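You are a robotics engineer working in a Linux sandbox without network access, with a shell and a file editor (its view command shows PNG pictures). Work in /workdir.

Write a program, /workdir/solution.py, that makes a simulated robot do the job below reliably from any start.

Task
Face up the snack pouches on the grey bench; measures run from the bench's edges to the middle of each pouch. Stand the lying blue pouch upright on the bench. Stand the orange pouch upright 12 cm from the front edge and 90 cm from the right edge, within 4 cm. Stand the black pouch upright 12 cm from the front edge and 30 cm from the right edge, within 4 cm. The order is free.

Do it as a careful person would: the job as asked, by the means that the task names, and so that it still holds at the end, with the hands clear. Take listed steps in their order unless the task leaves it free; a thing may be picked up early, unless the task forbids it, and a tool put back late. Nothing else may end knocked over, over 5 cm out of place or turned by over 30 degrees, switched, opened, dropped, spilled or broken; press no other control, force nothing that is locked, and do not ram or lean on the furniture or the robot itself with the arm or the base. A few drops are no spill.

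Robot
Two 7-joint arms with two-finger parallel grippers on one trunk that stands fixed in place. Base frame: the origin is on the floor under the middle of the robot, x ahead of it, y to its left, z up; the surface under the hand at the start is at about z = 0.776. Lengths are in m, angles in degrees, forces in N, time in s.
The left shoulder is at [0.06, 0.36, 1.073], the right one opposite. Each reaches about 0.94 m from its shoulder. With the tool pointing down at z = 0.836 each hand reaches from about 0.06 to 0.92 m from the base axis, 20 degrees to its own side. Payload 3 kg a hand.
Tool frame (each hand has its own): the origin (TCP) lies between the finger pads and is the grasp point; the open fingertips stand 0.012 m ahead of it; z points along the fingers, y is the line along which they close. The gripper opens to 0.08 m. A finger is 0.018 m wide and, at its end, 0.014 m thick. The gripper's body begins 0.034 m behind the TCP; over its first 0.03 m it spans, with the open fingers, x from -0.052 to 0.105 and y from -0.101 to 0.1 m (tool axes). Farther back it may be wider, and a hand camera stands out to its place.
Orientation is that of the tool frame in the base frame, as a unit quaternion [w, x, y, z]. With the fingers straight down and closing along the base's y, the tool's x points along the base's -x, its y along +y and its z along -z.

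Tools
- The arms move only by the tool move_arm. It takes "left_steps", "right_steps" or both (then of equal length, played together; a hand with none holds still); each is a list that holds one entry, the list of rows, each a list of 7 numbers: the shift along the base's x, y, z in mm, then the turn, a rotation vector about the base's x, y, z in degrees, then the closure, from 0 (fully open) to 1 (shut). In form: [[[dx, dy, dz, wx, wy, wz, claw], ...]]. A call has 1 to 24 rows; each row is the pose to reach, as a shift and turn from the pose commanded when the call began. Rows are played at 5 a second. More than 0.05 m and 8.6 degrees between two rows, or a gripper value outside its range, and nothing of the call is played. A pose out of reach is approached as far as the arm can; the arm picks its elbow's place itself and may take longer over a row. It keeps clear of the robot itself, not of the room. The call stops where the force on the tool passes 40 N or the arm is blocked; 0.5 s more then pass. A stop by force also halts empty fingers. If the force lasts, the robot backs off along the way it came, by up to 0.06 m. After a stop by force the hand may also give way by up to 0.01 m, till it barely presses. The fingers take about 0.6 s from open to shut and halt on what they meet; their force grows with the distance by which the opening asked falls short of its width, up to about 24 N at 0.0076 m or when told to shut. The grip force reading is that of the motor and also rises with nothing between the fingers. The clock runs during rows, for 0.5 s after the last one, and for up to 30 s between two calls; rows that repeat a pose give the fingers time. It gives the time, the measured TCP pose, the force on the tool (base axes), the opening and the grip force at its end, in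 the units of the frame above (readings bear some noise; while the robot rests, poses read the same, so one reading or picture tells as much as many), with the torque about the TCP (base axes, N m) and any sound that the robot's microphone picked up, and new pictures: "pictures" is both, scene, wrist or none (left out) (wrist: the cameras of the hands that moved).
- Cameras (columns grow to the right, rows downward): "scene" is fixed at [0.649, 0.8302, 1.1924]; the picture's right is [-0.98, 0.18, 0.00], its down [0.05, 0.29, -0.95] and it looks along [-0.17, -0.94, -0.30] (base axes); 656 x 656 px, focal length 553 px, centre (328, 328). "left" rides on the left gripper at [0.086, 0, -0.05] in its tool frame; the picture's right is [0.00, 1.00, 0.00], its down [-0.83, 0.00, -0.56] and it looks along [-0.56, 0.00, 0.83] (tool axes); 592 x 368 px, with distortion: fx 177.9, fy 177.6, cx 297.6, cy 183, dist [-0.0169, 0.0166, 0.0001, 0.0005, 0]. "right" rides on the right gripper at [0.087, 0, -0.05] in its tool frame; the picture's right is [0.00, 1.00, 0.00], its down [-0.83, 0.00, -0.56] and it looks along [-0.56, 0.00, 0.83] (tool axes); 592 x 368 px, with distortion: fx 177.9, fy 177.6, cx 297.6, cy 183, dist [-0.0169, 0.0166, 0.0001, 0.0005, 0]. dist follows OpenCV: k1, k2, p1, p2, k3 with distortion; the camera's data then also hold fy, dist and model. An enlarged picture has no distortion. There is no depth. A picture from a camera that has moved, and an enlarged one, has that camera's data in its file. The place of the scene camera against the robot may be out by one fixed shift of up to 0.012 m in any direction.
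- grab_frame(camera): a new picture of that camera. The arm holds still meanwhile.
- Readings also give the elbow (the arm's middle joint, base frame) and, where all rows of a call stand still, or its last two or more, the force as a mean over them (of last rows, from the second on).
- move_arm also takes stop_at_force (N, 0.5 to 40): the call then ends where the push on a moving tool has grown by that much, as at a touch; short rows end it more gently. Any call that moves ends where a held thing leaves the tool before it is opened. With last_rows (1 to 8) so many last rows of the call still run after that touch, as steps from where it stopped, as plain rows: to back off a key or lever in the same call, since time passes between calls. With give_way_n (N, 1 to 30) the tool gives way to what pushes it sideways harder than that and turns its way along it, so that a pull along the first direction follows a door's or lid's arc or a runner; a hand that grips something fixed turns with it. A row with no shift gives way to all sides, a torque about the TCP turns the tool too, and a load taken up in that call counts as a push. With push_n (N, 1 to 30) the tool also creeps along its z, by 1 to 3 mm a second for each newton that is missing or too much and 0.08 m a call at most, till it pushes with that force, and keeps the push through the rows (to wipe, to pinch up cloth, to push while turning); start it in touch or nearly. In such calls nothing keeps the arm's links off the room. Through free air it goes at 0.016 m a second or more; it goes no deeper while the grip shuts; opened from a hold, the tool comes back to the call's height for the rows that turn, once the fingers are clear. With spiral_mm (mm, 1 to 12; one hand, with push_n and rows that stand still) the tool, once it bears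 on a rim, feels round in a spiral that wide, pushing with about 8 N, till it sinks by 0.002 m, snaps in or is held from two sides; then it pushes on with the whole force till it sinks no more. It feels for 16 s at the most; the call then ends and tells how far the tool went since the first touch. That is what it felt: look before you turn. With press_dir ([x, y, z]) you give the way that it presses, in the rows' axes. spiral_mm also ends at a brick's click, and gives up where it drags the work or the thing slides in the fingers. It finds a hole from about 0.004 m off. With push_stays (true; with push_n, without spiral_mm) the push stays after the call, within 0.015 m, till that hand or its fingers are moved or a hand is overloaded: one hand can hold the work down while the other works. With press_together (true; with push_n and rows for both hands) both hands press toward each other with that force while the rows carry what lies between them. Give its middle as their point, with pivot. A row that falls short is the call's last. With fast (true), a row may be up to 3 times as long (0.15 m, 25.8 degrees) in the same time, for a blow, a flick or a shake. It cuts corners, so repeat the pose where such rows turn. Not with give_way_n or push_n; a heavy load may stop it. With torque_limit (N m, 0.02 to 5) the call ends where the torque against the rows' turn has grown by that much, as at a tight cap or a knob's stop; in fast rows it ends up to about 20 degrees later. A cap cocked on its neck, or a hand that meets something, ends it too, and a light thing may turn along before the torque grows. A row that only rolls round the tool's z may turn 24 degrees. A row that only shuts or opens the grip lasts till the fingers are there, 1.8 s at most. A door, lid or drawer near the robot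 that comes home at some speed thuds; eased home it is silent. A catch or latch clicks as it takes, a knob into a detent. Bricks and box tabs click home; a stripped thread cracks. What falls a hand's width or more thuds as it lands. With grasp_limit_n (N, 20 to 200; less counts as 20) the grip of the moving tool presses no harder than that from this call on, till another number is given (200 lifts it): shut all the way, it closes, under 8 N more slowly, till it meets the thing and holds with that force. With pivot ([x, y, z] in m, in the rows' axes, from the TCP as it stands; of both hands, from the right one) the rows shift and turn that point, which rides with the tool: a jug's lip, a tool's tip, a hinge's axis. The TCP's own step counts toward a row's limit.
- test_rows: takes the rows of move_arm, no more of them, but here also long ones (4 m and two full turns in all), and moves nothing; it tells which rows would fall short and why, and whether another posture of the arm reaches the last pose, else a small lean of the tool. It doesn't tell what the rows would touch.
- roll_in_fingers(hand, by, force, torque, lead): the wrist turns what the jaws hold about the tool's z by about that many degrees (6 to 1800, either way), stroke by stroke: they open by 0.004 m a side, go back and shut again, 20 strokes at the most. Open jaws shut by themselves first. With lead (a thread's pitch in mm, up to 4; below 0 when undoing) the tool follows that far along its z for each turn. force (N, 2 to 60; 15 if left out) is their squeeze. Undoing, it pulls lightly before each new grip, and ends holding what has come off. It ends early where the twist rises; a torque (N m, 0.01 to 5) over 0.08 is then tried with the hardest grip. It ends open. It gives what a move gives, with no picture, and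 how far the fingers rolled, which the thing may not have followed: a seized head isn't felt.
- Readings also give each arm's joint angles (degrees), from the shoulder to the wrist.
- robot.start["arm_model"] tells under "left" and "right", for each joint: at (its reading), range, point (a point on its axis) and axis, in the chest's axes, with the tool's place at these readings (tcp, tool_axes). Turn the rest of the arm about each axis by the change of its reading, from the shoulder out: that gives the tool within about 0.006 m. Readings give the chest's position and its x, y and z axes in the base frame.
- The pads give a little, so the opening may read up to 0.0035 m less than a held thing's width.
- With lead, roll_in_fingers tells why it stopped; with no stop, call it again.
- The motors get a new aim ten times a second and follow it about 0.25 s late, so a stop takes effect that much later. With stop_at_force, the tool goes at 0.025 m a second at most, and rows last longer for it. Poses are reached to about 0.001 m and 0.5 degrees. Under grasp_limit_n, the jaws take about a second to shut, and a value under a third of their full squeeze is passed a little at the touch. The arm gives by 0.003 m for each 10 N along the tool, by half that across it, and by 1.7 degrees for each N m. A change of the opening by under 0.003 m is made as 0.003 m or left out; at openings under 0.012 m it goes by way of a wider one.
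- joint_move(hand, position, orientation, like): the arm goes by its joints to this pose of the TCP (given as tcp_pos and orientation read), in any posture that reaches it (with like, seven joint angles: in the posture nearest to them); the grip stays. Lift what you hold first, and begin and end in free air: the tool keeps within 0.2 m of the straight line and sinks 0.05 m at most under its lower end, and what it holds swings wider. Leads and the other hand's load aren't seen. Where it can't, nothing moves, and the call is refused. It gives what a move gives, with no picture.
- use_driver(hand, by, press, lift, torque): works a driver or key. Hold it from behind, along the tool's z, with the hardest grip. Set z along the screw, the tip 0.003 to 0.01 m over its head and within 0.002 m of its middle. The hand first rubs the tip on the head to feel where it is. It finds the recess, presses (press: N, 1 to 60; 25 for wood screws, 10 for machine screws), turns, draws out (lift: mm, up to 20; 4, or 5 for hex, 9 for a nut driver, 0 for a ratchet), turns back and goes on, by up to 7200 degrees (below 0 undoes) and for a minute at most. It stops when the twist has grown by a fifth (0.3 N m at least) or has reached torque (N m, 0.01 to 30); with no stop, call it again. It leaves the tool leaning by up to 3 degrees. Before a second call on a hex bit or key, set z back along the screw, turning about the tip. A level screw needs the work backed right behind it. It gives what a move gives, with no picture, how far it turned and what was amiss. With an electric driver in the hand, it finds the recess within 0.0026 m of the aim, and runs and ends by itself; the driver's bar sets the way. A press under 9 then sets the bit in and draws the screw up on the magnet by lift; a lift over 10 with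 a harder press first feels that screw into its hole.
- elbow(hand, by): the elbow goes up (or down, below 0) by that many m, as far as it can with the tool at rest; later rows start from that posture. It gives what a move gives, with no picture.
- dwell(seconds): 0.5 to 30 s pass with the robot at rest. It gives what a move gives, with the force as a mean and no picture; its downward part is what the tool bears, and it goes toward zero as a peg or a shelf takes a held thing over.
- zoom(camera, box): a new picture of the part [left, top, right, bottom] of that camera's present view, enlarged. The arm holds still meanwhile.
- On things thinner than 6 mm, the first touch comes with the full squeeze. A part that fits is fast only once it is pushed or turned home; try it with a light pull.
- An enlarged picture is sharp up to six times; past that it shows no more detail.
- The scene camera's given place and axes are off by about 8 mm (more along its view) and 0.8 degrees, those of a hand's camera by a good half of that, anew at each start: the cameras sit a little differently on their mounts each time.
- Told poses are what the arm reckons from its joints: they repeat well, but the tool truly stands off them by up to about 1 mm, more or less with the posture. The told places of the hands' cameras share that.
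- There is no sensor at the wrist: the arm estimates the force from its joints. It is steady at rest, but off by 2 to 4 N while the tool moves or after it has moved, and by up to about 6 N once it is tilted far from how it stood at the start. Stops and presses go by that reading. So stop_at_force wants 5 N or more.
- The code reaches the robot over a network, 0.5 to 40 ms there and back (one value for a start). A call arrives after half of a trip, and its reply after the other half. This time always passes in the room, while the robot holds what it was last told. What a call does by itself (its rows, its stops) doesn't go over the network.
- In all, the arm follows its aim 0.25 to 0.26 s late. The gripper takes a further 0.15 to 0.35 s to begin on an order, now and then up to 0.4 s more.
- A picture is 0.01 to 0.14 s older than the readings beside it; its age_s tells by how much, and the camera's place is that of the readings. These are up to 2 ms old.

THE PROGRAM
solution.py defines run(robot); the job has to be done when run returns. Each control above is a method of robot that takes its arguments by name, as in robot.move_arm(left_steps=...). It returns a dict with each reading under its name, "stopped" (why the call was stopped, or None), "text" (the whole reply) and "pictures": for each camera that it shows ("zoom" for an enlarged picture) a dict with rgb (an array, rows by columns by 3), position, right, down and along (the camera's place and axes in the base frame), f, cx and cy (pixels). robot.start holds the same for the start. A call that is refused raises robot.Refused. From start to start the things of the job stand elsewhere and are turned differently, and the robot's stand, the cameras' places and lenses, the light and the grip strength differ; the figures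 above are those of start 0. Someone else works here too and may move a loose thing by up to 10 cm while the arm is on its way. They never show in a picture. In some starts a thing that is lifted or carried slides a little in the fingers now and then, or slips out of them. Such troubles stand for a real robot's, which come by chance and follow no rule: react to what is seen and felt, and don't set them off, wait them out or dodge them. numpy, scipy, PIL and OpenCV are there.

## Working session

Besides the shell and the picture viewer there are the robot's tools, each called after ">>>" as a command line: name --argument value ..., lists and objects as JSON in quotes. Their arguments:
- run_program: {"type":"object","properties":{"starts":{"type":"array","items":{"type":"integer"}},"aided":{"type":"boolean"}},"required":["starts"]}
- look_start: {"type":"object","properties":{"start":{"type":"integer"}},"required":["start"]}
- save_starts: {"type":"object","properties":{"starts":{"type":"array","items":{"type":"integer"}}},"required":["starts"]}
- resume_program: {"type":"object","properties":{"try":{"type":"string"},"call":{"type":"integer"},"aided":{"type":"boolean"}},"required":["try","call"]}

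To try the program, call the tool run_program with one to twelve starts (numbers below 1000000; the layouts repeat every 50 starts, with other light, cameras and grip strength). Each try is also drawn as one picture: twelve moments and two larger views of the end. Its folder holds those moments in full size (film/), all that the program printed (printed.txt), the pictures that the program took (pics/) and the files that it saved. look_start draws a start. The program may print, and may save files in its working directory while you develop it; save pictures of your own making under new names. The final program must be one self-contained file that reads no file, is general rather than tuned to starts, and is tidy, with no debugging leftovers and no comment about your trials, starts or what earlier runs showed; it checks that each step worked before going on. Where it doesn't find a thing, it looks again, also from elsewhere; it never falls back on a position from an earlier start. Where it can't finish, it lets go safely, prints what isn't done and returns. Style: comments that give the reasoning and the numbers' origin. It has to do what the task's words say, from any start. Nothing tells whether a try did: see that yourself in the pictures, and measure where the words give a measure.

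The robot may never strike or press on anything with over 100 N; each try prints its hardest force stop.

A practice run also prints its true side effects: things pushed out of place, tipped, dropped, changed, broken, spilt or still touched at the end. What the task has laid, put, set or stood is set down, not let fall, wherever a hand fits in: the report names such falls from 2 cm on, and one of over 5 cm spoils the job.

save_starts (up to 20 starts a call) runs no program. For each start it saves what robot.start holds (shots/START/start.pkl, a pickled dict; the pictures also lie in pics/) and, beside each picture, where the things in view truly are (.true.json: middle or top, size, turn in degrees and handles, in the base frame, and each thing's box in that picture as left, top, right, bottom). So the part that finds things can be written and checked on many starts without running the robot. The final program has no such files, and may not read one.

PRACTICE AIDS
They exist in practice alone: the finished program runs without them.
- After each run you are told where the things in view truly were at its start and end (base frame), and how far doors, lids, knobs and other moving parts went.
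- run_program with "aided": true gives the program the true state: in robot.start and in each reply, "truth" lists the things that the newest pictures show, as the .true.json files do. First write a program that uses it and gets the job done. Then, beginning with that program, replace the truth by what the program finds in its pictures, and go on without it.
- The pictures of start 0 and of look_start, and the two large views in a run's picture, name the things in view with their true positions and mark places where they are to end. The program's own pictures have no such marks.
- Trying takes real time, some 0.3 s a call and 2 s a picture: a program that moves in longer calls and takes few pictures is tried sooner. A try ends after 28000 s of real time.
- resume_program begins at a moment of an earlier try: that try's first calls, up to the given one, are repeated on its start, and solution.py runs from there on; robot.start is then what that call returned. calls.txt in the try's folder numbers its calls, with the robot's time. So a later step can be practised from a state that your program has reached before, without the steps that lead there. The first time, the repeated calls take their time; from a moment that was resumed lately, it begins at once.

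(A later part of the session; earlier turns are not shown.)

```bash
cd /workdir; wc -l dev/main.py; cat dev/main.py | sed -n 1,420p
```

```text
810 dev/main.py
"""Face up three snack pouches on a bench, with two arms and their wrist cameras.

Both hands look down on the bench. Its edges are fitted as straight colour steps, the pouches by
matching a model of their shape and print. A standing pouch is pinched by its top seal, carried just
above the bench, turned to face the front and lowered until the bench takes its weight. A lying one
offers nothing to pinch, so it is slid until its seal overhangs the front edge, taken there and swung
up about its foot. After every such move the bench is looked at anew, and what is amiss is done again.

Lengths are in m, angles in degrees, forces in N; x is ahead of the robot, y to its left.
"""
import itertools
from dataclasses import dataclass, replace
from functools import lru_cache, partial

import cv2
import numpy as np
from scipy.linalg import null_space
from scipy.ndimage import gaussian_filter
from scipy.spatial import cKDTree
from scipy.spatial.transform import Rotation

# ---------------------------------------------------------------- the job

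BENCH_Z = 0.776
# Colour: (from the front edge, from the right edge, accepted error). The task allows 4 cm, of which
# 2 cm are left to the cameras. Blue may stand anywhere that keeps it out of the others' way.
PLACES = {"orange": (.12, .90, .02), "blue": (.25, .60, .09), "black": (.12, .30, .02)}
ROUNDS = 14  # the job takes four moves at most; the rest are for setbacks

# ---------------------------------------------------------------- the pouches

# Outline of the product: half its width and half its thickness at these heights above its foot.
HEIGHT = .283
LEVELS = [0, .02, .05, .08, .12, .175, .223, .26, HEIGHT]
HALF_WIDTH = [.065, .076, .074, .074, .077, .085, .090, .0925, .0925]
HALF_THICKNESS = [.036, .037, .038, .038, .034, .026, .014, .002, .001]
STANDING, FACE_DOWN, FACE_UP = "standing", "face down", "face up"

# Printed colours as (mean, spread) of log brightness, log red/green and log blue/green, all taken
# relative to the grey bench, which cancels a camera's exposure and colour cast.
BEIGE = ((.50, .16, -.21), (.25, .035, .04))
PALE_BLUE = ((.27, -.07, -.07), (.18, .03, .03))
YELLOW = ((-.02, .30, -.90), (.22, .06, .20))
# The zones of the print: top, back and front stripe, round window, lower front.
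PRINTS = {
    "blue": (((-.05, -.27, .42), (.28, .12, .13)), BEIGE, YELLOW, BEIGE),
    "orange": (((-.05, .66, -.43), (.22, .14, .11)), PALE_BLUE, YELLOW, PALE_BLUE),
    "black": (((-.60, .07, -.06), (.38, .035, .04)), BEIGE,
              ((-.62, -.18, -.78), (.22, .08, .22)), ((-.82, .16, -.20), (.20, .10, .12))),
}
GOOD_FIT = .3  # a fit runs from -1 (background only) to 1; lettering and gloss cost about half

# Where the hands look from: x, a common shift along y, z, yaw, and the lean that brings the whole
# bench into view below the fingers. The steep views show the bench's front edge without the face
# under it; the oblique ones show more of a standing pouch's print.
STEEP, TURNED = (.40, 0, 1.33, 0, 8), (.50, 0, 1.30, 180, 8)
OBLIQUE = ((.30, 0, 1.32, 0, 16), (.30, -.1, 1.28, 0, 20), (.30, .1, 1.28, 0, 20))

# ---------------------------------------------------------------- the handling

PINCH_DEPTH = .031  # below the top edge: a shallower pinch creeps off, a deeper one crumples the film
SQUEEZE = 22  # five times a pouch's weight; the harder the pinch, the likelier the film hooks on a pad
PINCH_Z = BENCH_Z + HEIGHT - PINCH_DEPTH
CARRY_Z = PINCH_Z + .054  # a hanging pouch stretches and creeps in the fingers, by up to 5 cm in all
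HOVER_Z = BENCH_Z + HEIGHT + .03  # the fingertips, 12 mm ahead of the tool point, clear the seal
BELLY_Z = BENCH_Z + 2 * max(HALF_THICKNESS)
BELLY = .04  # a lying pouch is heaviest this far footward of its middle
BELLY_LEAN = 8  # its slope there; leaning by as much, both fingers bear on it
BELLY_DENT = .005  # beyond the first touch, for 8 to 11 N: twice what the pads need to outgrip the bench
OVERHANG = PINCH_DEPTH + .025  # leaves room for the lower finger to pass the bench's edge
EDGE_LEAN = 55  # from the vertical; flatter, the wrist would come too near the trunk
SCOOP = .05  # at this height over the bench a lifted seal slopes like the leaning pads
WEIGHT_STEP = 2.3  # a good half of a pouch's 4 N


def wrap(angle):
    return (angle + 180) % 360 - 180


def heading(angle):
    return np.array([np.cos(np.radians(angle)), np.sin(np.radians(angle))])


def about_z(angle):
    return Rotation.from_euler("z", angle, degrees=True)


class Setback(Exception):
    """A step did not work out, so the bench has to be looked at anew."""


class Hooked(Exception):
    """The film will not come off a finger; moving away would carry the pouch off and drop it."""


# ---------------------------------------------------------------- seeing


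def skin(level, across, side, state, bend):
    """Points of the film; across runs from -1 to 1, side is 1 on the front and -1 on the back."""
    half_thickness = np.interp(level, LEVELS, HALF_THICKNESS)
    depth = side * half_thickness * (1 - across ** 2) ** .8  # a lens-shaped section
    width = across * np.interp(level, LEVELS, HALF_WIDTH)
    if state == STANDING:
        # The empty upper half keeps a bend from being handled; bend is how far the seal stands forward.
        return np.stack([depth + bend * np.maximum(2 * level / HEIGHT - 1, 0) ** 2, width, level], -1)
    # A lying pouch sags, so that its underside follows the bench.
    return np.stack([level - HEIGHT / 2, width, half_thickness + .004 + (depth if state == FACE_UP else -depth)], -1)


@lru_cache(None)
def patches(state, rows, bend=0):
    """The film cut into patches: their middles, outward normals as long as their areas, print zones."""
    columns = rows // 2
    level, across, side = (v.ravel() for v in np.meshgrid(
        (np.arange(rows) + .5) * HEIGHT / rows, (np.arange(columns) + .5) * 2 / columns - 1, [1, -1]))
    up, over = HEIGHT / rows / 2, .999 / columns
    film = partial(skin, state=state, bend=bend)
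    points = film(level, across, side)
    normals = np.cross(film(level + up, across, side) - film(level - up, across, side),
                       film(level, across + over, side) - film(level, across - over, side))
    normals *= np.sign((normals * (points - film(level, across, 0))).sum(1))[:, None]
    window = np.hypot(across * np.interp(level, LEVELS, HALF_WIDTH), level - .085) < .06
    zone = np.select([level > .175, (side < 0) | (level > .15), window, level > .122], [0, 1, 2, 0], 3)
    return points.astype(np.float32), normals.astype(np.float32), zone


@dataclass
class Pouch:
    colour: str
    state: str
    xy: np.ndarray  # its middle
    yaw: float  # where its front faces if it stands, where its top points if it lies
    bend: float = 0.
    fit: float = 0.
    score: float = 0.

    def along(self, distance):
        return self.xy + distance * heading(self.yaw)

    def points(self):
        return about_z(self.yaw).apply(patches(self.state, 14)[0]) + [*self.xy, BENCH_Z]


class View:
    """A wrist camera's picture, turned into evidence for and against each printed colour."""

    def __init__(self, picture, arm):
        self.picture = picture
        self.position = np.array(picture["position"], np.float32)
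        self.axes = np.array([picture["right"], picture["down"], picture["along"]], np.float32)
        light = np.log(cv2.GaussianBlur(picture["rgb"].astype(np.float32), (0, 0), 1.) + 6)
        rays = self.rays()
        self.free = self.past_fingers(rays, arm)

        # A camera's first picture shows the whole bench and little of the pouches. It serves all
        # later ones as the standard of grey and of what colours the background has.
        first = arm.first_view or self
        if first is self:
            ground = self.position + rays * (BENCH_Z - self.position[2]) / np.minimum(rays[..., 2:], -1e-3)
            within_reach = (abs(ground[..., 0] - .7) < .2) & (abs(ground[..., 1]) < .45)
            self.grey = np.median(light[within_reach & (self.free > 0)], 0)
        red, green, blue = np.moveaxis(light - first.grey, -1, 0)
        self.colours = np.dstack([(red + green + blue) / 3, red - green, blue - green])
        cell, bins = np.array([.1, .025, .025]), np.array([51, 101, 101])
        index = np.clip(np.round(self.colours / cell).astype(int) + bins // 2, 0, bins - 1)
        index = np.ravel_multi_index(np.moveaxis(index, -1, 0), bins)
        if first is self:
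            counts = np.bincount(index[self.free > 0], minlength=bins.prod()).reshape(bins)
            self.histogram = gaussian_filter(counts / counts.sum() / cell.prod(), .8).ravel()
        self.background = first.histogram[index] + .05
        self.maps = {}

    def rays(self):
        p = self.picture
        lens = np.array([[p["f"], 0, p["cx"]], [0, p["fy"], p["cy"]], [0, 0, 1]])
        pixels = np.dstack(np.indices(p["rgb"].shape[:2], np.float32)[::-1])
        flat = cv2.undistortPoints(pixels.reshape(-1, 1, 2), lens, np.array(p["dist"], float))
        return np.dstack([flat.reshape(pixels.shape), np.ones(pixels.shape[:2])]) @ self.axes

    def past_fingers(self, rays, arm):
        """1 where a ray passes the hand, whose black pads would pass for the black pouch, else 0."""
        eye, rays = arm.turn.inv().apply(self.position - arm.position), rays @ arm.turn.as_matrix()
        free = True
        for face in (-.012, .012):  # a finger is 18 mm wide; its links spread outward behind it
            hit = eye + rays * (face - eye[0]) / np.minimum(rays[..., :1], -1e-3)
            aside, behind = abs(hit[..., 1]) - arm.opening / 2, .02 - hit[..., 2]
            free = free & (behind < .045) & ~((behind > 0) & (aside > -.008) & (aside < .025 + behind))
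        return free.astype(np.float32)

    def project(self, x, y, z):
        p = self.picture
        x, y, z = x - self.position[0], y - self.position[1], z - self.position[2]
        right, down, along = (a[0] * x + a[1] * y + a[2] * z for a in self.axes)
        u, v = (np.clip(w / np.maximum(along, 1e-3), -3, 3) for w in (right, down))
        square = u * u + v * v
        bend = 1 + square * (p["dist"][0] + p["dist"][1] * square)  # the other terms are under a pixel
        return (p["f"] * u * bend + p["cx"]).astype(np.float32), (p["fy"] * v * bend + p["cy"]).astype(np.float32)

    def evidence(self, colour, zone):
        """For each pixel, from -1 to 1: the log odds that it shows this zone and not the background."""
        if (colour, zone) not in self.maps:
            mean, spread = PRINTS[colour][zone]
            log_density = (-.5 * (((self.colours - mean) / spread) ** 2).sum(-1)
                           - np.log((2 * np.pi) ** 1.5 * np.prod(spread)))
            odds = np.clip((log_density - np.log(self.background)) / 2, -1, 1)
            self.maps[colour, zone] = (odds * self.free).astype(np.float32)
        return self.maps[colour, zone]

    def drift(self, earlier, pouch):
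        """How far a standing pouch's filled half has moved across the view since an earlier one from here."""
        def colours(view, places):
            # Brightness counts for little, since the other hand's shadow comes and goes.
            pixels = view.project(*np.moveaxis(places, -1, 0))
            return cv2.remap(view.colours, *pixels, cv2.INTER_LINEAR) / [.6, .12, .12]

        points = pouch.points()
        points = points[None, points[:, 2] < BENCH_Z + .175]
        across = null_space(points.mean(1) - self.position).T
        shifts = np.array(list(itertools.product(np.arange(-.1, .101, .004), repeat=2))) @ across
        change = np.linalg.norm(colours(self, points + shifts[:, None]) - colours(earlier, points), axis=-1)
        return np.linalg.norm(shifts[np.tanh(change).mean(1).argmin()])

    def edge(self, axis, span, stretch):
        """Where the bench ends toward low x (axis 0) or low y (axis 1), or None if it doesn't show."""
        across, along = np.arange(*span, .002), np.arange(*stretch, .005)
        strengths = []
        for slope in np.linspace(-.03, .03, 13):  # the camera may sit a little askew
            a, b = np.broadcast_arrays(across[:, None] + slope * (along - along.mean()), along)
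            u, v = self.project(*((a, b) if axis == 0 else (b, a)), BENCH_Z)
            seen = cv2.remap(self.free, u, v, cv2.INTER_NEAREST)
            colours = cv2.remap(self.colours, u, v, cv2.INTER_LINEAR) / [.25, .04, .04]
            # A step in colour over 16 mm, with the bench's grey on its inner side.
            step = np.tanh(np.linalg.norm(colours[8:] - colours[:-8], axis=-1) / 2)
            grey = np.linalg.norm(colours[8:], axis=-1) < 2.2
            strengths.append((step * grey * seen[8:] * seen[:-8]).mean(1))
        strength = max(strengths, key=np.max)
        if strength.max() < .45:
            return None
        peak = np.maximum(strength - .6 * strength.max(), 0) * (abs(np.arange(len(strength)) - strength.argmax()) < 6)
        return across[4:-4] @ peak / peak.sum()

    def corner(self):
        """The bench's front right corner, or None if an edge doesn't show."""
        front = self.edge(0, (.2, .65), (-.42, .1))
        side = None if front is None else self.edge(1, (-.85, -.25), (front + .01, front + .3))
        return None if side is None else np.array([front, side])


def match(views, pouch, poses, rows):
    """For poses (x, y, yaw): the evidence summed over the solid angle that the pouch fills, and that angle."""
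    points, normals, zones = patches(pouch.state, rows, pouch.bend)
    poses = np.asarray(poses, np.float32)
    cos, sin = np.cos(np.radians(poses[:, 2:])), np.sin(np.radians(poses[:, 2:]))
    scores, filled = np.zeros((4, len(poses))), np.zeros(len(poses))
    for zone in np.unique(zones):
        (px, py, pz), (nx, ny, nz) = points[zones == zone].T, normals[zones == zone].T
        area = np.sqrt(nx * nx + ny * ny + nz * nz)
        x, y, z = poses[:, :1] + cos * px - sin * py, poses[:, 1:2] + sin * px + cos * py, pz + BENCH_Z
        for view in views:
            dx, dy, dz = view.position[0] - x, view.position[1] - y, view.position[2] - z
            square = dx * dx + dy * dy + dz * dz
            facing = np.maximum((cos * nx - sin * ny) * dx + (sin * nx + cos * ny) * dy + nz * dz, 0) / np.sqrt(square)
            # Film seen at a grazing angle mirrors its surroundings, so it counts for less.
            angle = facing / square * np.minimum(1.5 * facing / area, 1)
            u, v = view.project(x, y, z)
            scores[zone] += (angle * cv2.remap(view.evidence(pouch.colour, zone), u, v, cv2.INTER_LINEAR)).sum(1)
            filled += (angle * cv2.remap(view.free, u, v, cv2.INTER_NEAREST)).sum(1)
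    # Blue and black have the same beige back, so it counts only along with the top or the window.
    scores[1] = np.minimum(scores[1], 4 * (np.maximum(scores[0], 0) + np.maximum(scores[2], 0)))
    return scores.sum(0), filled


def climb(views, pouch, step, rows):
    """Moves the pouch in steps of that size for as long as it matches better."""
    pose = np.array([*pouch.xy, pouch.yaw])
    moves = np.array(list(itertools.product((0, -step, step), repeat=3))) * [1, 1, np.degrees(1 / .08)]
    for _ in range(6):
        scores, filled = match(views, pouch, pose + moves, rows)
        best = scores.argmax()
        pose = pose + moves[best]
        if best == 0:
            break
    return replace(pouch, xy=pose[:2], yaw=wrap(pose[2]), score=scores[best], fit=scores[best] / (filled[best] + .004))


def best_of(pouches):
    return max(pouches, key=lambda pouch: pouch.score)


def refine(views, pouch):
    pouch = climb(views, pouch, .012, 16)
    bends = (-.024, -.012, 0, .012, .024) if pouch.state == STANDING else (0,)
    pouch = best_of(climb(views, replace(pouch, bend=bend), .006, 24) for bend in bends)
    return climb(views, pouch, .002, 36)


def find(views, colour, low, high, states=(STANDING, FACE_DOWN, FACE_UP), least_fit=GOOD_FIT):
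    """The pouch of that colour between the corners low and high, or None."""
    grid = np.array(list(itertools.product(np.arange(low[0], high[0], .035), np.arange(low[1], high[1], .035),
                                           range(0, 360, 30))))
    candidates = []
    for state in states:
        pouch = Pouch(colour, state, low, 0)
        parts = np.array_split(grid, len(grid) // 500 + 1)
        scores, filled = np.hstack([match(views, pouch, part, 8) for part in parts])
        scores += .6 * filled  # on so coarse a grid even the right pose half misses the pouch
        for _ in range(5):
            pose = grid[scores.argmax()]
            candidates.append(climb(views, replace(pouch, xy=pose[:2], yaw=pose[2]), .012, 16))
            scores[(np.hypot(*(grid - pose)[:, :2].T) < .06) & (abs(wrap(grid[:, 2] - pose[2])) < 45)] = -np.inf
    best = best_of(refine(views, pouch) for pouch in sorted(candidates, key=lambda pouch: -pouch.score)[:2])
    return best if best.fit > least_fit and np.all((low < best.xy) & (best.xy < high)) else None


# ---------------------------------------------------------------- moving

DOWN = Rotation.from_quat([0, 1, 0, 0])
# The underside of the hand's body and camera in the tool frame, and the same outline further up.
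HAND = np.array([(x, y, z) for z in (-.034, -.09, -.15) for x, y in (
    (-.052, 0), (-.03, -.1), (-.03, .1), (.03, -.1), (.03, .1), (0, -.05), (0, .05),
    (.07, -.04), (.07, .04), (.115, -.03), (.115, .03))])


def hand_pose(xy, z, yaw, lean=0, toward=0):
    """Place, turn about the vertical, and the fingers' lean toward a bearing, in the turned axes.

    At yaw 0 the fingers close along y. Poses of this form can be blended without losing count of
    which way round the wrist is wound.
    """
    ahead, aside = lean * heading(toward - yaw)
    return np.array([*xy, z, yaw, aside, -ahead])


def orientation(pose):
    return about_z(pose[3]) * Rotation.from_rotvec([pose[4], pose[5], 0], degrees=True) * DOWN


def at_height(pose, z):
    return np.array([*pose[:2], z, *pose[3:]])


def subdivide(way, step, turn):
    poses = []
    for a, b in zip(way, way[1:]):
        count = max(np.linalg.norm((b - a)[:3]) / step, np.linalg.norm((b - a)[3:]) / turn, 1)
        poses.extend(np.linspace(a, b, int(np.ceil(count)) + 1)[1:])
    return poses


class Arm:
    def __init__(self, robot, side):
        self.robot, self.side = robot, side
        self.sign = 1 if side == "left" else -1
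        self.closure = 0.
        self.first_view = None
        self.load = None  # the pouch last pinched, until it is let go; its yaw counts from the hand's
        self.holds = False  # empty fingers read as much force as full ones, so the robot's word tells
        # The wrist is wound and unwound here: above the pouches and short of the rack beside them.
        self.gate = (.50, .25 * self.sign), 1.22
        self.note(robot.start)

    def note(self, reply):
        w, x, y, z = reply[f"{self.side}_orientation"]
        self.turn = Rotation.from_quat([x, y, z, w])
        self.position = np.array(reply[f"{self.side}_tcp_pos"])
        self.upward_force = reply[f"{self.side}_ft_force"][2]
        self.opening = reply[f"{self.side}_width"]
        self.squeeze = reply[f"{self.side}_grip_force"]

    @property
    def pose(self):
        upright = self.turn * DOWN.inv()
        _, _, z, w = upright.as_quat()
        yaw = wrap(np.degrees(2 * np.arctan2(z, w)) + 45 * self.sign) - 45 * self.sign
        return np.array([*self.position, yaw, *(about_z(-yaw) * upright).as_rotvec(degrees=True)[:2]])

    def yaws(self, pouch):
        """Pairs of yaws in the wrist's range: closing along the pouch's bearing now, and once turned to the robot."""
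        for half_turns, full_turns in itertools.product(range(-3, 3), (-1, 0, 1)):
            first = pouch.yaw + 90 + 180 * half_turns
            last = first + wrap(180 - pouch.yaw) + 360 * full_turns
            if all(-110 < -self.sign * yaw < 205 for yaw in (first, last)):
                yield first, last

    def rows(self, poses):
        return {f"{self.side}_steps": [[
            [*map(float, (pose[:3] - self.position) * 1000),
             *map(float, (orientation(pose) * self.turn.inv()).as_rotvec(degrees=True)), self.closure]
            for pose in poses]]}

    def reaches(self, way):
        poses = subdivide([self.pose, *way], 1., 75)
        return "fall short" not in self.robot.test_rows(**self.rows(poses))["text"]

    def play(self, poses, **options):
        """Plays the poses, 24 to a call; gives the reason if the hand did not get to the end."""
        for i in range(0, len(poses), 24):
            part = poses[i:i + 24]
            reply = self.robot.move_arm(**self.rows(part), **options)
            self.note(reply)
            if reply["stopped"]:
                self.holds &= "left the tool" not in reply["stopped"]
                return reply["stopped"]
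            if (np.linalg.norm(self.position - part[-1][:3]) > .01
                    or (self.turn * orientation(part[-1]).inv()).magnitude() > np.radians(3)):
                return f"the {self.side} hand fell short"
        return None

    def follow(self, poses):
        if trouble := self.play(poses):
            raise Setback(trouble)

    def move(self, *way, step=.04):
        self.follow(subdivide([self.pose, *way], step, 7.5))

    def glide(self, pose):
        """Starts and ends softly, so that a hanging pouch doesn't swing."""
        start = self.pose
        count = int(max(np.linalg.norm((pose - start)[:3]) / .014, np.linalg.norm((pose - start)[3:]) / 5, 3)) + 1
```

```bash
cd /workdir; cat dev/main.py | sed -n '420,$p'
```

```text
        count = int(max(np.linalg.norm((pose - start)[:3]) / .014, np.linalg.norm((pose - start)[3:]) / 5, 3)) + 1
        share = np.linspace(0, 1, count + 1)[1:, None]
        self.follow(start + (pose - start) * share ** 2 * (3 - 2 * share))

    def touch(self, pose, force):
        """Goes slowly toward the pose; tells whether something stopped the hand on the way."""
        return bool(self.play(subdivide([self.pose, pose], .02, 7.5), stop_at_force=force))

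    def grip(self, closure):
        self.closure, self.holds = float(closure), closure == 1
        self.play([self.pose], grasp_limit_n=SQUEEZE)

    def pinch(self, colour, facing):
        """Shuts on a seal. The film yields slowly, so the full force may take some seconds to come."""
        self.load = Pouch(colour, STANDING, np.zeros(2), facing - self.pose[3])
        for _ in range(3):
            self.grip(1)
            if self.squeeze > 12 and self.opening < .004:
                return
        raise Setback("the fingers did not shut on the seal")

    def look(self):
        view = View(self.robot.grab_frame(camera=self.side)["pictures"][self.side], self)
        self.first_view = self.first_view or view
        return view

    def withdraw(self, lookout):
        """Backs off along the fingers, rises over the pouches and goes to the lookout."""
        x, shift, z, yaw, lean = lookout
        target = hand_pose((x, .24 * self.sign + shift), z, yaw, lean)
        # At the end of its reach the arm can't rise straight up; then it slants toward the gate.
        for slant in (0, .3, .6):
            if np.linalg.norm(self.position - target[:3]) < .005:
                return
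            way = [self.pose]
            if self.position[2] < self.gate[1]:
                gate = hand_pose(*self.gate, self.pose[3])
                back = self.pose - [*self.turn.apply([0, 0, .04]), 0, 0, 0]
                above = at_height(back, max(back[2], HOVER_Z + .02))
                way += [back + slant * (gate - back) / 4, above + slant * (gate - above), gate]
            self.play(subdivide([*way, target], .04, 7.5))


# ---------------------------------------------------------------- the work


@dataclass
class Plan:
    arm: Arm
    pouch: Pouch
    way: list  # the hand's poses, in their order
    room: float  # the least gap to the other pouches
    cost: float


class Job:
    def __init__(self, robot):
        self.arms = [Arm(robot, "left"), Arm(robot, "right")]
        self.corner = None  # the bench's front right one
        self.views = {}
        self.pouches = {}

    def place(self, colour):
        return self.corner + PLACES[colour][:2]

    def done(self, colour):
        pouch = self.pouches.get(colour)
        return (pouch is not None and pouch.state == STANDING
                and np.linalg.norm(pouch.xy - self.place(colour)) < PLACES[colour][2])

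    def look_from(self, lookout):
        for arm in self.arms:
            arm.withdraw(lookout)
        self.views = {arm: arm.look() for arm in self.arms}
        return list(self.views.values())

    def find_corner(self):
        """The mean of the first two looks that agree.

        A camera's mounting error shifts the corner by up to 2 cm. The half turn between the first
        two looks reverses that shift, so it drops out of their mean.
        """
        right = self.arms[1]
        corners = [self.look_from(STEEP)[1].corner()]
        for lookout in (TURNED, *OBLIQUE):
            right.withdraw(lookout)
            corner = right.look().corner()
            for other in corners:
                if corner is not None and other is not None and np.linalg.norm(corner - other) < .045:
                    return (corner + other) / 2
            corners.append(corner)
        return None

    def survey(self):
        """Finds the pouches with both cameras, from other places too if need be."""
        self.pouches = {}
        for lookout in (OBLIQUE[0], STEEP, *OBLIQUE[1:]):
            views = self.look_from(lookout)
            for colour in PLACES:
                # The arms' part of the bench; it leaves out the like pouches in the rack.
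                if colour not in self.pouches and (pouch := find(views, colour, self.corner, self.corner + (.56, 1.2))):
                    self.pouches[colour] = pouch
            if len(self.pouches) == len(PLACES):
                return

    def rate(self, arm, pouch, way, places, effort):
        """The plan for this way of the hand and these places of the pouch; gaps under 4 cm add to its cost."""
        hand = np.vstack([orientation(pose).apply(HAND) + pose[:3] for pose in subdivide(way, .03, 20)])
        to_rack = hand[:, 1].min() - self.corner[1] + .02  # it begins 2 cm beyond the right edge
        others = [other.points() for other in self.pouches.values() if other.colour != pouch.colour]
        room = np.inf
        if others:
            points = np.vstack([hand, *(place.points() for place in places)])
            room = cKDTree(np.vstack(others)).query(points, distance_upper_bound=.05)[0].min()
        return Plan(arm, pouch, way, room, effort + 150 * max(.04 - min(room, to_rack), 0))

    @staticmethod
    def sweep(pouch, way):
        """The places that a pouch takes as it follows the hand along that way."""
        offset = np.array([*(pouch.xy - way[0][:2]), 0])
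        steps = [(pose[:2], pose[3] - way[0][3]) for pose in subdivide(way, .03, 20)]
        return [replace(pouch, xy=xy + about_z(turn).apply(offset)[:2], yaw=pouch.yaw + turn) for xy, turn in steps]

    def carry_plans(self, pouch):
        goal = self.place(pouch.colour)
        routes = (([], 0), ([(goal[0], pouch.xy[1])], .5), ([(pouch.xy[0], goal[1])], .5))
        # Leaning the hand away from the robot extends its reach.
        for arm, lean, (bends, detour) in itertools.product(self.arms, (0, 8, 16, 24), routes):
            for first, last in arm.yaws(pouch):
                pinch = hand_pose(pouch.along(.6 * pouch.bend), PINCH_Z, first, lean)
                # The lean across the seal only bends the film and is taken out again. The lean along
                # it is kept, or else the pouch would hang askew. The turn waits for the goal, where
                # the bench is known to be clear.
                carry = [np.array([*xy, CARRY_Z, yaw, 0, pinch[5]])
                         for xy, yaw in [*((bend, first) for bend in bends), (goal, first), (goal, last)]]
                way = [at_height(pinch, HOVER_Z), pinch, at_height(pinch, CARRY_Z), *carry]
                effort = abs(last - first) / 180 + lean / 8 + detour - 5 * arm.sign * (pouch.xy[1] + goal[1])
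                yield self.rate(arm, pouch, way, self.sweep(pouch, way[2:]), effort)

    @staticmethod
    def over_belly(pouch, z, yaw):
        return hand_pose(pouch.along(-BELLY), z, yaw, BELLY_LEAN, pouch.yaw + 180)

    @staticmethod
    def over_near_end(pouch, z, yaw):
        return hand_pose(pouch.along(-.06 * heading(pouch.yaw)[0]), z, yaw, BELLY_LEAN, pouch.yaw + 180)

    @staticmethod
    def swing(pouch, yaw):
        """The hand's way from before an overhanging seal, under it, and up in an arc about the pouch's foot.

        The foot stays on the bench: should the seal slip, the pouch only falls back to where it lay.
        The last pose lets the pouch hang free, which brings its foot straight under the seal. The
        hand keeps 10 degrees of lean there, for 5 cm more reach.
        """
        radius, inward = HEIGHT - PINCH_DEPTH, pouch.yaw + 180
        # The seal droops to the bench's level, and the slanting fingers would kink it there. So the
        # lower finger first scoops it up until it slopes like the pads; curving, it draws back 1 cm.
        way = [hand_pose(pouch.along(radius - HEIGHT / 2 + out), BENCH_Z + up, yaw, EDGE_LEAN, inward)
               for out, up in ((.045, .012), (0, .012), (-.012, SCOOP))]
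        for angle in (*range(15, 81, 5), 84, 87, 89, 90):  # ending softly, so that the pouch doesn't rock
            cos, sin = heading(angle)
            offset = HALF_THICKNESS[0] * min(angle / 45, 1)  # the seal comes to stand over the middle of the foot
            xy, z = pouch.along(radius * cos - offset * sin - HEIGHT / 2), BENCH_Z + .005 + radius * sin + offset * cos
            way.append(hand_pose(xy, z, yaw, min(EDGE_LEAN, 100 - angle), inward))
        return [*way, at_height(way[-1], CARRY_Z)]

    def slide_plans(self, pouch):
        for arm, aside in itertools.product(self.arms, np.arange(-.3, .31, .03)):
            lane = self.place("blue")[1] + aside
            if arm.sign * lane > .12:  # nearer to its shoulder, the arm can't fold enough to get before the edge
                continue
            slid = replace(pouch, xy=np.array([self.corner[0] - OVERHANG + HEIGHT / 2, lane]), yaw=180)
            stood = replace(slid, state=STANDING, xy=slid.along(-HEIGHT / 2))
            for first, last in arm.yaws(pouch):
                slide = [self.over_belly(pouch, BELLY_Z, first), self.over_belly(slid, BELLY_Z, last)]
                swing = self.swing(slid, last)
                way = [self.over_near_end(pouch, HOVER_Z + .05, first), *slide, *swing[::7],
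                       at_height(swing[-1], HOVER_Z + .03)]
                # With its camera on the arm's own side, the wrist is in the middle of its range.
                effort = (abs(last - first) / 90 + 5 * abs(aside) + 2 * (last * arm.sign > 0)
                          - 5 * arm.sign * (pouch.xy[1] - .22))
                yield self.rate(arm, pouch, way, [*self.sweep(pouch, slide), stood], effort)

    def best_plan(self, pouch):
        plans = self.carry_plans(pouch) if pouch.state == STANDING else self.slide_plans(pouch)
        # Better to leave a pouch as it is than to knock another one over for it.
        for plan in sorted((plan for plan in plans if plan.room > .006), key=lambda plan: plan.cost)[:40]:
            if plan.arm.reaches([hand_pose(*plan.arm.gate, plan.way[0][3]), *plan.way]):
                return plan
        return None

    def next_plan(self):
        """The first pouch that can be moved with room to spare, else the one with the most room."""
        plans = []
        for colour in PLACES:
            if colour in self.pouches and not self.done(colour) and (plan := self.best_plan(self.pouches[colour])):
                if plan.room > .02:
                    return plan
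                plans.append(plan)
        return max(plans, key=lambda plan: plan.room, default=None)

    def idle(self, arm):
        return next(other for other in self.arms if other is not arm)

    def confirm(self, arm, pouch):
        """Makes sure, with the idle hand's camera, that a standing pouch is still where it was at the survey."""
        idle = self.idle(arm)
        if idle.look().drift(self.views[idle], pouch) > .012:
            raise Setback(f"the {pouch.colour} pouch has been moved")

    @staticmethod
    def set_down(arm):
        """Lowers the pouch until the bench bears it. The force's error stays the same over like steps."""
        pose, forces = arm.pose, []
        for z in np.arange(pose[2] - .005, PINCH_Z - .008, -.005):
            arm.move(at_height(pose, z))
            forces.append(arm.upward_force)
            if min(forces[-2:]) - min(forces) > WEIGHT_STEP:
                break

    def hooked(self, arm, pouch, z):
        """Rises to z, then sinks by 2 cm, while the idle hand watches whether the pouch follows.

        One that only rocks, or drops off the pad on the way up, doesn't follow both moves.
        """
        idle = self.idle(arm)
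        view = idle.look()
        for height in (z, z - .02):
            arm.move(at_height(arm.pose, height), step=.01)
            earlier, view = view, idle.look()
            if view.drift(earlier, pouch) < .01:  # from the idle hand, 2 cm of height look like 1.5
                return False
        return True

    def let_go(self, arm):
        """Opens and rises off the seal, making sure that the film has not stayed hooked on a pad."""
        pose = arm.pose
        pouch, arm.load = replace(arm.load, xy=pose[:2], yaw=arm.load.yaw + pose[3]), None
        clear, slack = max(pose[2] + .05, HOVER_Z + .005), at_height(pose, PINCH_Z - .004)
        across = np.array([*heading(pouch.yaw), 0, 0, 0, 0])
        # Opening wide mostly sheds the film; a finger that takes the seal along by 3 cm doesn't tip
        # the pouch. Narrowed again, a finger that is still hooked lifts it straight, without a swing.
        for closure in (.8, .25, FIRST):
            arm.grip(closure)
        for pull in (.02, -.02, .03, -.03, 0):
            if not self.hooked(arm, pouch, clear):
                arm.closure = .25
                return
            # Rising well to one side of the pouch strips the film off the pad. It may be on either
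            # finger, and no pull is so long that the other one, 4 cm from the middle, would push the pouch.
            arm.closure = .75
            arm.move(at_height(pose, arm.position[2]), step=.005)
            arm.closure = 0.
            arm.move(slack, slack + pull * across, step=.01)
        raise Hooked(f"the {pouch.colour} pouch stands, but stays hooked on the {arm.side} hand")

    def carry(self, plan):
        arm, (hover, pinch, *way) = plan.arm, plan.way
        arm.closure = 0.
        arm.move(hand_pose(*arm.gate, hover[3]), hover + [-.04, 0, .03, 0, 0, 0], hover)
        self.confirm(arm, plan.pouch)
        if arm.touch(pinch, 8):
            raise Setback("the hand met something above the pouch")
        self.confirm(arm, plan.pouch)
        arm.pinch(plan.pouch.colour, plan.pouch.yaw)
        unloaded = arm.upward_force
        arm.glide(way[0])
        if unloaded - arm.upward_force < WEIGHT_STEP / 2:
            raise Setback("the pouch did not come up with the hand")
        for pose in way[1:]:
            arm.glide(pose)
        self.set_down(arm)
        self.let_go(arm)

    def find_lying(self, arm, pouch, least_fit):
        low = np.maximum(pouch.xy - .12, self.corner)
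        found = find([arm.look()], pouch.colour, low, pouch.xy + .13, [pouch.state], least_fit)
        if found is None or abs(wrap(found.yaw - pouch.yaw)) > 60:
            raise Setback(f"the {pouch.colour} pouch is not where it lay")
        return found

    def slide_to_edge(self, plan):
        """Presses the lying pouch's belly with the open fingers and slides it until its seal overhangs."""
        arm, pouch = plan.arm, plan.pouch
        yaw, end = plan.way[0][3], plan.way[2]
        slid = replace(pouch, xy=end[:2] - (BELLY, 0), yaw=180)
        above, dent = BELLY_Z + .07, BELLY_DENT
        arm.closure = .3
        arm.move(hand_pose(*arm.gate, yaw), plan.way[0])
        for _ in range(7):
            # From close above the pouch's near end its overhang shows true.
            arm.move(at_height(arm.pose, max(arm.position[2], above)), self.over_near_end(pouch, above, yaw))
            seen = self.find_lying(arm, pouch, GOOD_FIT)
            yaw, pouch = yaw + wrap(seen.yaw - pouch.yaw), seen
            error = pouch.along(HEIGHT / 2) - slid.along(HEIGHT / 2)
            if -.02 < error[0] < .007 and abs(error[1]) < .04 and abs(end[3] - yaw) < 12:
                return pouch, yaw
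            belly = self.over_belly(pouch, BELLY_Z, yaw)
            if not arm.reaches([at_height(belly, above), belly]):
                raise Setback(f"the {pouch.colour} pouch lies beyond the {arm.side} hand's reach")
            arm.move(at_height(belly, above), at_height(belly, BELLY_Z + .025))
            touched = arm.touch(at_height(belly, BELLY_Z - .015), 6)
            # Had the pouch been moved meanwhile, the stroke could push it off the bench. So near, the fit is rough.
            seen = self.find_lying(arm, pouch, GOOD_FIT / 2)
            if not touched or np.linalg.norm(seen.xy - pouch.xy) > .035:
                yaw, pouch = yaw + wrap(seen.yaw - pouch.yaw), seen
                continue
            z = arm.position[2] - dent
            arm.move(at_height(belly, z))
            # The film shears by some 5 mm before the pouch follows.
            shear = .005 * (end - belly)[:2] / (np.linalg.norm((end - belly)[:2]) + 1e-6)
            arm.move(at_height(end, z) + [*shear, 0, 0, 0, 0], step=.01)
            yaw, pouch, dent = end[3], slid, min(dent + .001, BELLY_DENT + .003)
        raise Setback(f"the {pouch.colour} pouch would not slide to the edge")

    def stand_up(self, plan):
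        arm = plan.arm
        pouch, yaw = self.slide_to_edge(plan)
        before, under, pinch, *arc, hang = self.swing(pouch, yaw)
        arm.move(at_height(before, BELLY_Z + .07), before)
        if arm.touch(under, 10):
            raise Setback("the hand met something at the bench's edge")
        # Up first: the lower finger has to pass the bench's edge.
        arm.move(at_height(under, under[2] + .025), pinch, step=.01)
        try:
            arm.pinch(pouch.colour, pouch.yaw + (180 if pouch.state == FACE_UP else 0))
            arm.move(*arc)
        except Setback:
            if arm.holds:
                arm.move(*(pose for pose in reversed(arc) if pose[2] < arm.position[2]), pinch)
            arm.load = None
            arm.grip(.3)
            raise
        arm.glide(hang)
        self.set_down(arm)
        self.let_go(arm)

    def recover(self, arm):
        """Sets down what the hand may still hold, and opens it."""
        try:
            if arm.holds:
                self.set_down(arm)
            if arm.load:
                self.let_go(arm)
        except Setback as setback:
            print(f"While letting go: {setback}")
        arm.load = None
        arm.grip(min(arm.closure, .25))

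    def work(self):
        self.corner = self.find_corner()
        if self.corner is None:
            print("The bench's edges were not found.")
            return
        self.survey()
        for _ in range(ROUNDS):
            plan = self.next_plan()
            if plan is None:
                return
            try:
                (self.carry if plan.pouch.state == STANDING else self.stand_up)(plan)
            except Setback as setback:
                print(f"Looking again: {setback}")
                self.recover(plan.arm)
            self.survey()

    def report(self):
        for colour in PLACES:
            pouch = self.pouches.get(colour)
            if pouch is None:
                print(f"Not done: the {colour} pouch was not found.")
            else:
                front, side = 100 * (pouch.xy - self.corner)
                print(f"{'Done' if self.done(colour) else 'Not done'}: the {colour} pouch is {pouch.state}, "
                      f"{front:.1f} cm from the front edge and {side:.1f} cm from the right edge.")


def run(robot):
    job = Job(robot)
    try:
        try:
            job.work()
        except robot.Refused as refusal:
            print(f"The robot refused a call: {refusal}")
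            for arm in job.arms:
                job.recover(arm)
                arm.withdraw(OBLIQUE[0])
    except Hooked as trouble:
        print(f"Stopped: {trouble}.")
    job.report()
```

```bash
cd /workdir; diff dev/main_v5.py dev/main.py; cat dev/debug.py; echo ------; cat dev/x_let.py; echo -----; cat dev/x_man.py; ls runs | tail -30
```

```text
26,27c26,27
< # 1.5 cm are left to the cameras. Blue may stand anywhere that keeps it out of the others' way.
< PLACES = {"orange": (.12, .90, .025), "blue": (.25, .60, .09), "black": (.12, .30, .025)}
---
> # 2 cm are left to the cameras. Blue may stand anywhere that keeps it out of the others' way.
> PLACES = {"orange": (.12, .90, .02), "blue": (.25, .60, .09), "black": (.12, .30, .02)}
53,57c53,57
< # Where the hands look from: x, a common shift along y, z, and the lean that brings the whole bench
< # into view below the fingers. The steep view shows the bench's front edge without the face under
< # it; the oblique ones show more of a standing pouch's print.
< STEEP = (.40, 0, 1.33, 8)
< OBLIQUE = ((.30, 0, 1.32, 16), (.30, -.1, 1.28, 20), (.30, .1, 1.28, 20))
---
> # Where the hands look from: x, a common shift along y, z, yaw, and the lean that brings the whole
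> # bench into view below the fingers. The steep views show the bench's front edge without the face
> # under it; the oblique ones show more of a standing pouch's print.
> STEEP, TURNED = (.40, 0, 1.33, 0, 8), (.50, 0, 1.30, 180, 8)
> OBLIQUE = ((.30, 0, 1.32, 0, 16), (.30, -.1, 1.28, 0, 20), (.30, .1, 1.28, 0, 20))
242a243,248
>     def corner(self):
>         """The bench's front right corner, or None if an edge doesn't show."""
>         front = self.edge(0, (.2, .65), (-.42, .1))
>         side = None if front is None else self.edge(1, (-.85, -.25), (front + .01, front + .3))
>         return None if side is None else np.array([front, side])
> 
442,443c448,449
<         x, shift, z, lean = lookout
<         target = hand_pose((x, .24 * self.sign + shift), z, 0, lean)
---
>         x, shift, z, yaw, lean = lookout
>         target = hand_pose((x, .24 * self.sign + shift), z, yaw, lean)
491,500c497,510
<         for lookout in (STEEP, *OBLIQUE):
<             left, right = self.look_from(lookout)
<             # Each camera measures the front edge below itself; the mean halves their mounting errors.
<             fronts = left.edge(0, (.2, .65), (-.1, .5)), right.edge(0, (.2, .65), (-.42, .1))
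<             fronts = [x for x in fronts if x is not None]
<             if fronts and np.ptp(fronts) < .03:
<                 front = np.mean(fronts)
<                 side = right.edge(1, (-.85, -.25), (front + .01, front + .3))
<                 if side is not None:
<                     return np.array([front, side])
---
>         """The mean of the first two looks that agree.
> 
>         A camera's mounting error shifts the corner by up to 2 cm. The half turn between the first
>         two looks reverses that shift, so it drops out of their mean.
>         """
>         right = self.arms[1]
>         corners = [self.look_from(STEEP)[1].corner()]
>         for lookout in (TURNED, *OBLIQUE):
>             right.withdraw(lookout)
>             corner = right.look().corner()
>             for other in corners:
>                 if corner is not None and other is not None and np.linalg.norm(corner - other) < .045:
>                     return (corner + other) / 2
>             corners.append(corner)
586c596,598
<                 way = [self.over_near_end(pouch, HOVER_Z + .05, first), *slide, *self.swing(slid, last)[::7]]
---
>                 swing = self.swing(slid, last)
>                 way = [self.over_near_end(pouch, HOVER_Z + .05, first), *slide, *swing[::7],
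>                        at_height(swing[-1], HOVER_Z + .03)]
628a641,654
>     def hooked(self, arm, pouch, z):
>         """Rises to z, then sinks by 2 cm, while the idle hand watches whether the pouch follows.
> 
>         One that only rocks, or drops off the pad on the way up, doesn't follow both moves.
>         """
>         idle = self.idle(arm)
>         view = idle.look()
>         for height in (z, z - .02):
>             arm.move(at_height(arm.pose, height), step=.01)
>             earlier, view = view, idle.look()
>             if view.drift(earlier, pouch) < .01:  # from the idle hand, 2 cm of height look like 1.5
>                 return False
>         return True
> 
630c656
<         """Opens and rises off the seal. Should the film stay hooked on a pad, the pouch rises too."""
---
>         """Opens and rises off the seal, making sure that the film has not stayed hooked on a pad."""
633,643c659,667
<         # A finger may take the seal along as it opens; by 3 cm it doesn't tip the pouch.
<         arm.grip(.8)
<         arm.grip(.25)
<         idle = self.idle(arm)
<         before = idle.look()
<         seen = refine([before], pouch)
<         outward = np.array([*heading(pouch.yaw), 0, 0, 0, 0])
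<         outward *= np.copysign(1, (seen.along(seen.bend) - pose[:2]) @ outward[:2])
<         for pull in (.025, -.06, .035, -.08, 0):
<             arm.move(at_height(arm.pose, max(pose[2] + .045, HOVER_Z)), step=.01)
<             if idle.look().drift(before, pouch) < .02:  # a free pouch rocks by up to 1.5 cm, a hooked one moves by 3
---
>         clear, slack = max(pose[2] + .05, HOVER_Z + .005), at_height(pose, PINCH_Z - .004)
>         across = np.array([*heading(pouch.yaw), 0, 0, 0, 0])
>         # Opening wide mostly sheds the film; a finger that takes the seal along by 3 cm doesn't tip
>         # the pouch. Narrowed again, a finger that is still hooked lifts it straight, without a swing.
>         for closure in (.8, .25, FIRST):
>             arm.grip(closure)
>         for pull in (.02, -.02, .03, -.03, 0):
>             if not self.hooked(arm, pouch, clear):
>                 arm.closure = .25
645,648c669,674
<             # With the film slack, drawing the finger out of it, one way or the other, undoes the hook.
<             slack = at_height(pose, PINCH_Z - .004)
<             arm.move(at_height(arm.pose, slack[2]), slack + pull * outward, step=.01)
<             before = idle.look()
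---
>             # Rising well to one side of the pouch strips the film off the pad. It may be on either
>             # finger, and no pull is so long that the other one, 4 cm from the middle, would push the pouch.
>             arm.closure = .75
>             arm.move(at_height(pose, arm.position[2]), step=.005)
>             arm.closure = 0.
>             arm.move(slack, slack + pull * across, step=.01)


# ======== dev logging ========
import pickle as _pk
_LOG=[]; _T=[0]; _TR=[None]; _EV=[]
def _short(t):
    o=[]
    for x in t or []:
        if 'pouch' in x['name']: o.append(f"{x['name'][:4]} {x['centre']} top {x.get('top_z',x.get('foot_top_z',[0,0])[1])}")
    return ' | '.join(o)
def _ev(*a):
    with open('events.txt','a') as f: print(f"{_T[0]:6.1f}",*a,file=f)
_note=Arm.note
def _n(self,reply):
    _note(self,reply); _T[0]=reply['t']; self.q=reply[self.side+'_joint angles']; self.F=reply[self.side+'_ft_force']; self.M=reply[self.side+'_moment']
    _ev('   ',self.side[0],np.round(self.pose,3).tolist(),'F',self.F,'w',self.opening,self.squeeze,'q',np.round(self.q).astype(int).tolist()+self.M,(reply.get('stopped') or '')[:90],_short(reply.get('truth')))
Arm.note=_n
def _look(self):
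    r=self.robot.grab_frame(camera=self.side); pic=r['pictures'][self.side]
    _LOG.append(dict(tag=f"{_T[0]:.0f}s",cam=self.side,pic=pic,truth=r.get('truth'),position=self.position,quat=self.turn.as_quat(),opening=self.opening))
    _pk.dump(_LOG,open('log.pkl','wb')); _ev('look',len(_LOG)-1,self.side,_short(r.get('truth')))
    view=View(pic,self); self.first_view=self.first_view or view
    return view
Arm.look=_look
def _ps(p): return None if p is None else f"{p.colour} {p.state} {np.round(p.xy,3).tolist()} {p.yaw:.0f} b {p.bend} fit {p.fit:.2f} sc {p.score:.3f}"
_find=find
def find(*a,**k):
    p=_find(*a,**k); _ev('find',_ps(p)); return p
def _wrap(cls,name,fmt=None):
    f=getattr(cls,name)
    if isinstance(cls.__dict__[name],staticmethod): f=(lambda f0:lambda self,*a,**k:f0(*a,**k))(f)
    def g(self,*a,**k):
        _ev('>',name)
        try: r=f(self,*a,**k)
        except Setback as e: _ev('SETBACK',name,e); raise
        if fmt: _ev('<',name,fmt(self,r,*a))
        return r
    setattr(cls,name,g)
_wrap(Job,'find_corner',lambda s,r:r)
_wrap(Job,'next_plan',lambda s,r:r and (r.arm.side,r.pouch.colour,round(r.room,3),round(r.cost,2),np.round(r.way[1],3).tolist(),np.round(r.way[-1],3).tolist()))
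for _k in('survey','set_down','let_go','carry','stand_up','recover'): _wrap(Job,_k)
_wrap(Arm,'pinch'); _wrap(Arm,'reaches',lambda s,r,w:r)
_wrap(Job,'confirm'); _wrap(View,'drift',lambda s,r,*a:round(r,3))
------


def run(robot):
    job = Job(robot)
    arm = min(job.arms, key=lambda a: a.position[2]); arm.closure = 1.
    pose = arm.pose
    near = min((x for x in robot.grab_frame(camera=job.idle(arm).side)['truth'] if 'pouch' in x['name']), key=lambda x: np.hypot(*(np.array(x['centre'][:2]) - pose[:2])))
    arm.load = Pouch({'aloo': 'blue', 'pudi': 'black', 'ratl': 'orange'}[near['name'][:4]], STANDING, np.zeros(2), 180 - pose[3])
    real = Job.rises_free; n = [0]
    def rf(self, arm, pouch, z):
        r = real(self, arm, pouch, z); n[0] += 1
        t = [x for x in robot.grab_frame(camera=job.idle(arm).side)['truth'] if x['name'] == near['name']][0]
        print('rise', n[0], r, np.round((arm.pose[:3] - pose[:3]) * 1000), np.round((np.array(t['centre'][:2]) - pose[:2]) * 1000), t['centre'][2])
        return r and n[0] > FALSE_ALARMS
    Job.rises_free = rf
    job.let_go(arm)
    arm.withdraw(OBLIQUE[0]); print(arm.opening)
-----


def run(robot):
    side = min(('left', 'right'), key=lambda s: robot.start[s + '_tcp_pos'][2])
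    arm = Arm(robot, side); arm.closure = float(np.clip(1 - arm.opening / .08, 0, 1))
    p0 = arm.pose; xy = p0[:2]; yaw = p0[3]; S = PINCH_Z - .004
    def tell(tag):
        r = robot.grab_frame(camera='left' if side == 'right' else 'right')
        t = min((x for x in r['truth'] if 'pouch' in x['name']), key=lambda x: np.hypot(*(np.array(x['centre'][:2]) - xy)))
        print(f"{tag}: {np.round((np.array(t['centre'][:2])-xy)*1000).astype(int).tolist()} z {t['centre'][2]} top {t.get('top_z', t.get('foot_top_z'))}", end=' | ')
        return t['centre'][2]
    def P(dx=0, dy=0, z=S, dyaw=0, lean=0, toward=0): return hand_pose(xy + (dx, dy), z, yaw + dyaw, lean, toward)
    def mv(*w): arm.move(*w, step=.01)
    def test():
        mv(P()); arm.grip(.75); mv(P(z=1.095)); z = tell('test')
        if z > .925:
            arm.closure = .25; mv(P())
        return z <= .925
    def wide():
        arm.grip(.25); mv(P(-.025), P(-.025, z=1.095)); z = tell('wide')
        if z > .925: mv(P(-.025))
        else: print('FREE'); raise SystemExit
    def twist(a): arm.grip(0); mv(P(dyaw=a)); tell('tw'); mv(P(dyaw=-a)); tell('tw')
    def lean(a, toward, z=1.065):
        arm.grip(.25); mv(P(lean=a, toward=toward), P(z=z, lean=a, toward=toward)); tell('lean'); mv(P(lean=a, toward=toward))
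    def dive(d): arm.grip(.25); mv(P(z=S - d)); tell('dive'); mv(P(-.02, z=S - d), P(.02, z=S - d), P(z=S - d))
    def drag(d): arm.grip(.25); mv(P(dy=d)); tell('drag'); mv(P(dy=-d)); tell('drag')
    def reshut(): arm.grip(1); arm.grip(.25)
    for m in MAN:
        print('\n' + m, end=' -> ')
        try: eval(m)
        except SystemExit: return
        except Setback as e: print('SB', str(e)[:40])
        if test(): print('FREE'); return
039_start78
040_start74
041_start74
042_start1
042_start100
042_start102
042_start108
042_start20
042_start21
042_start25
042_start28
042_start74
042_start75
042_start76
042_start78
043_start1
043_start100
043_start102
043_start108
043_start20
043_start21
043_start25
043_start28
043_start74
043_start75
043_start76
043_start78
044_start108
045_start75
046_start78
```

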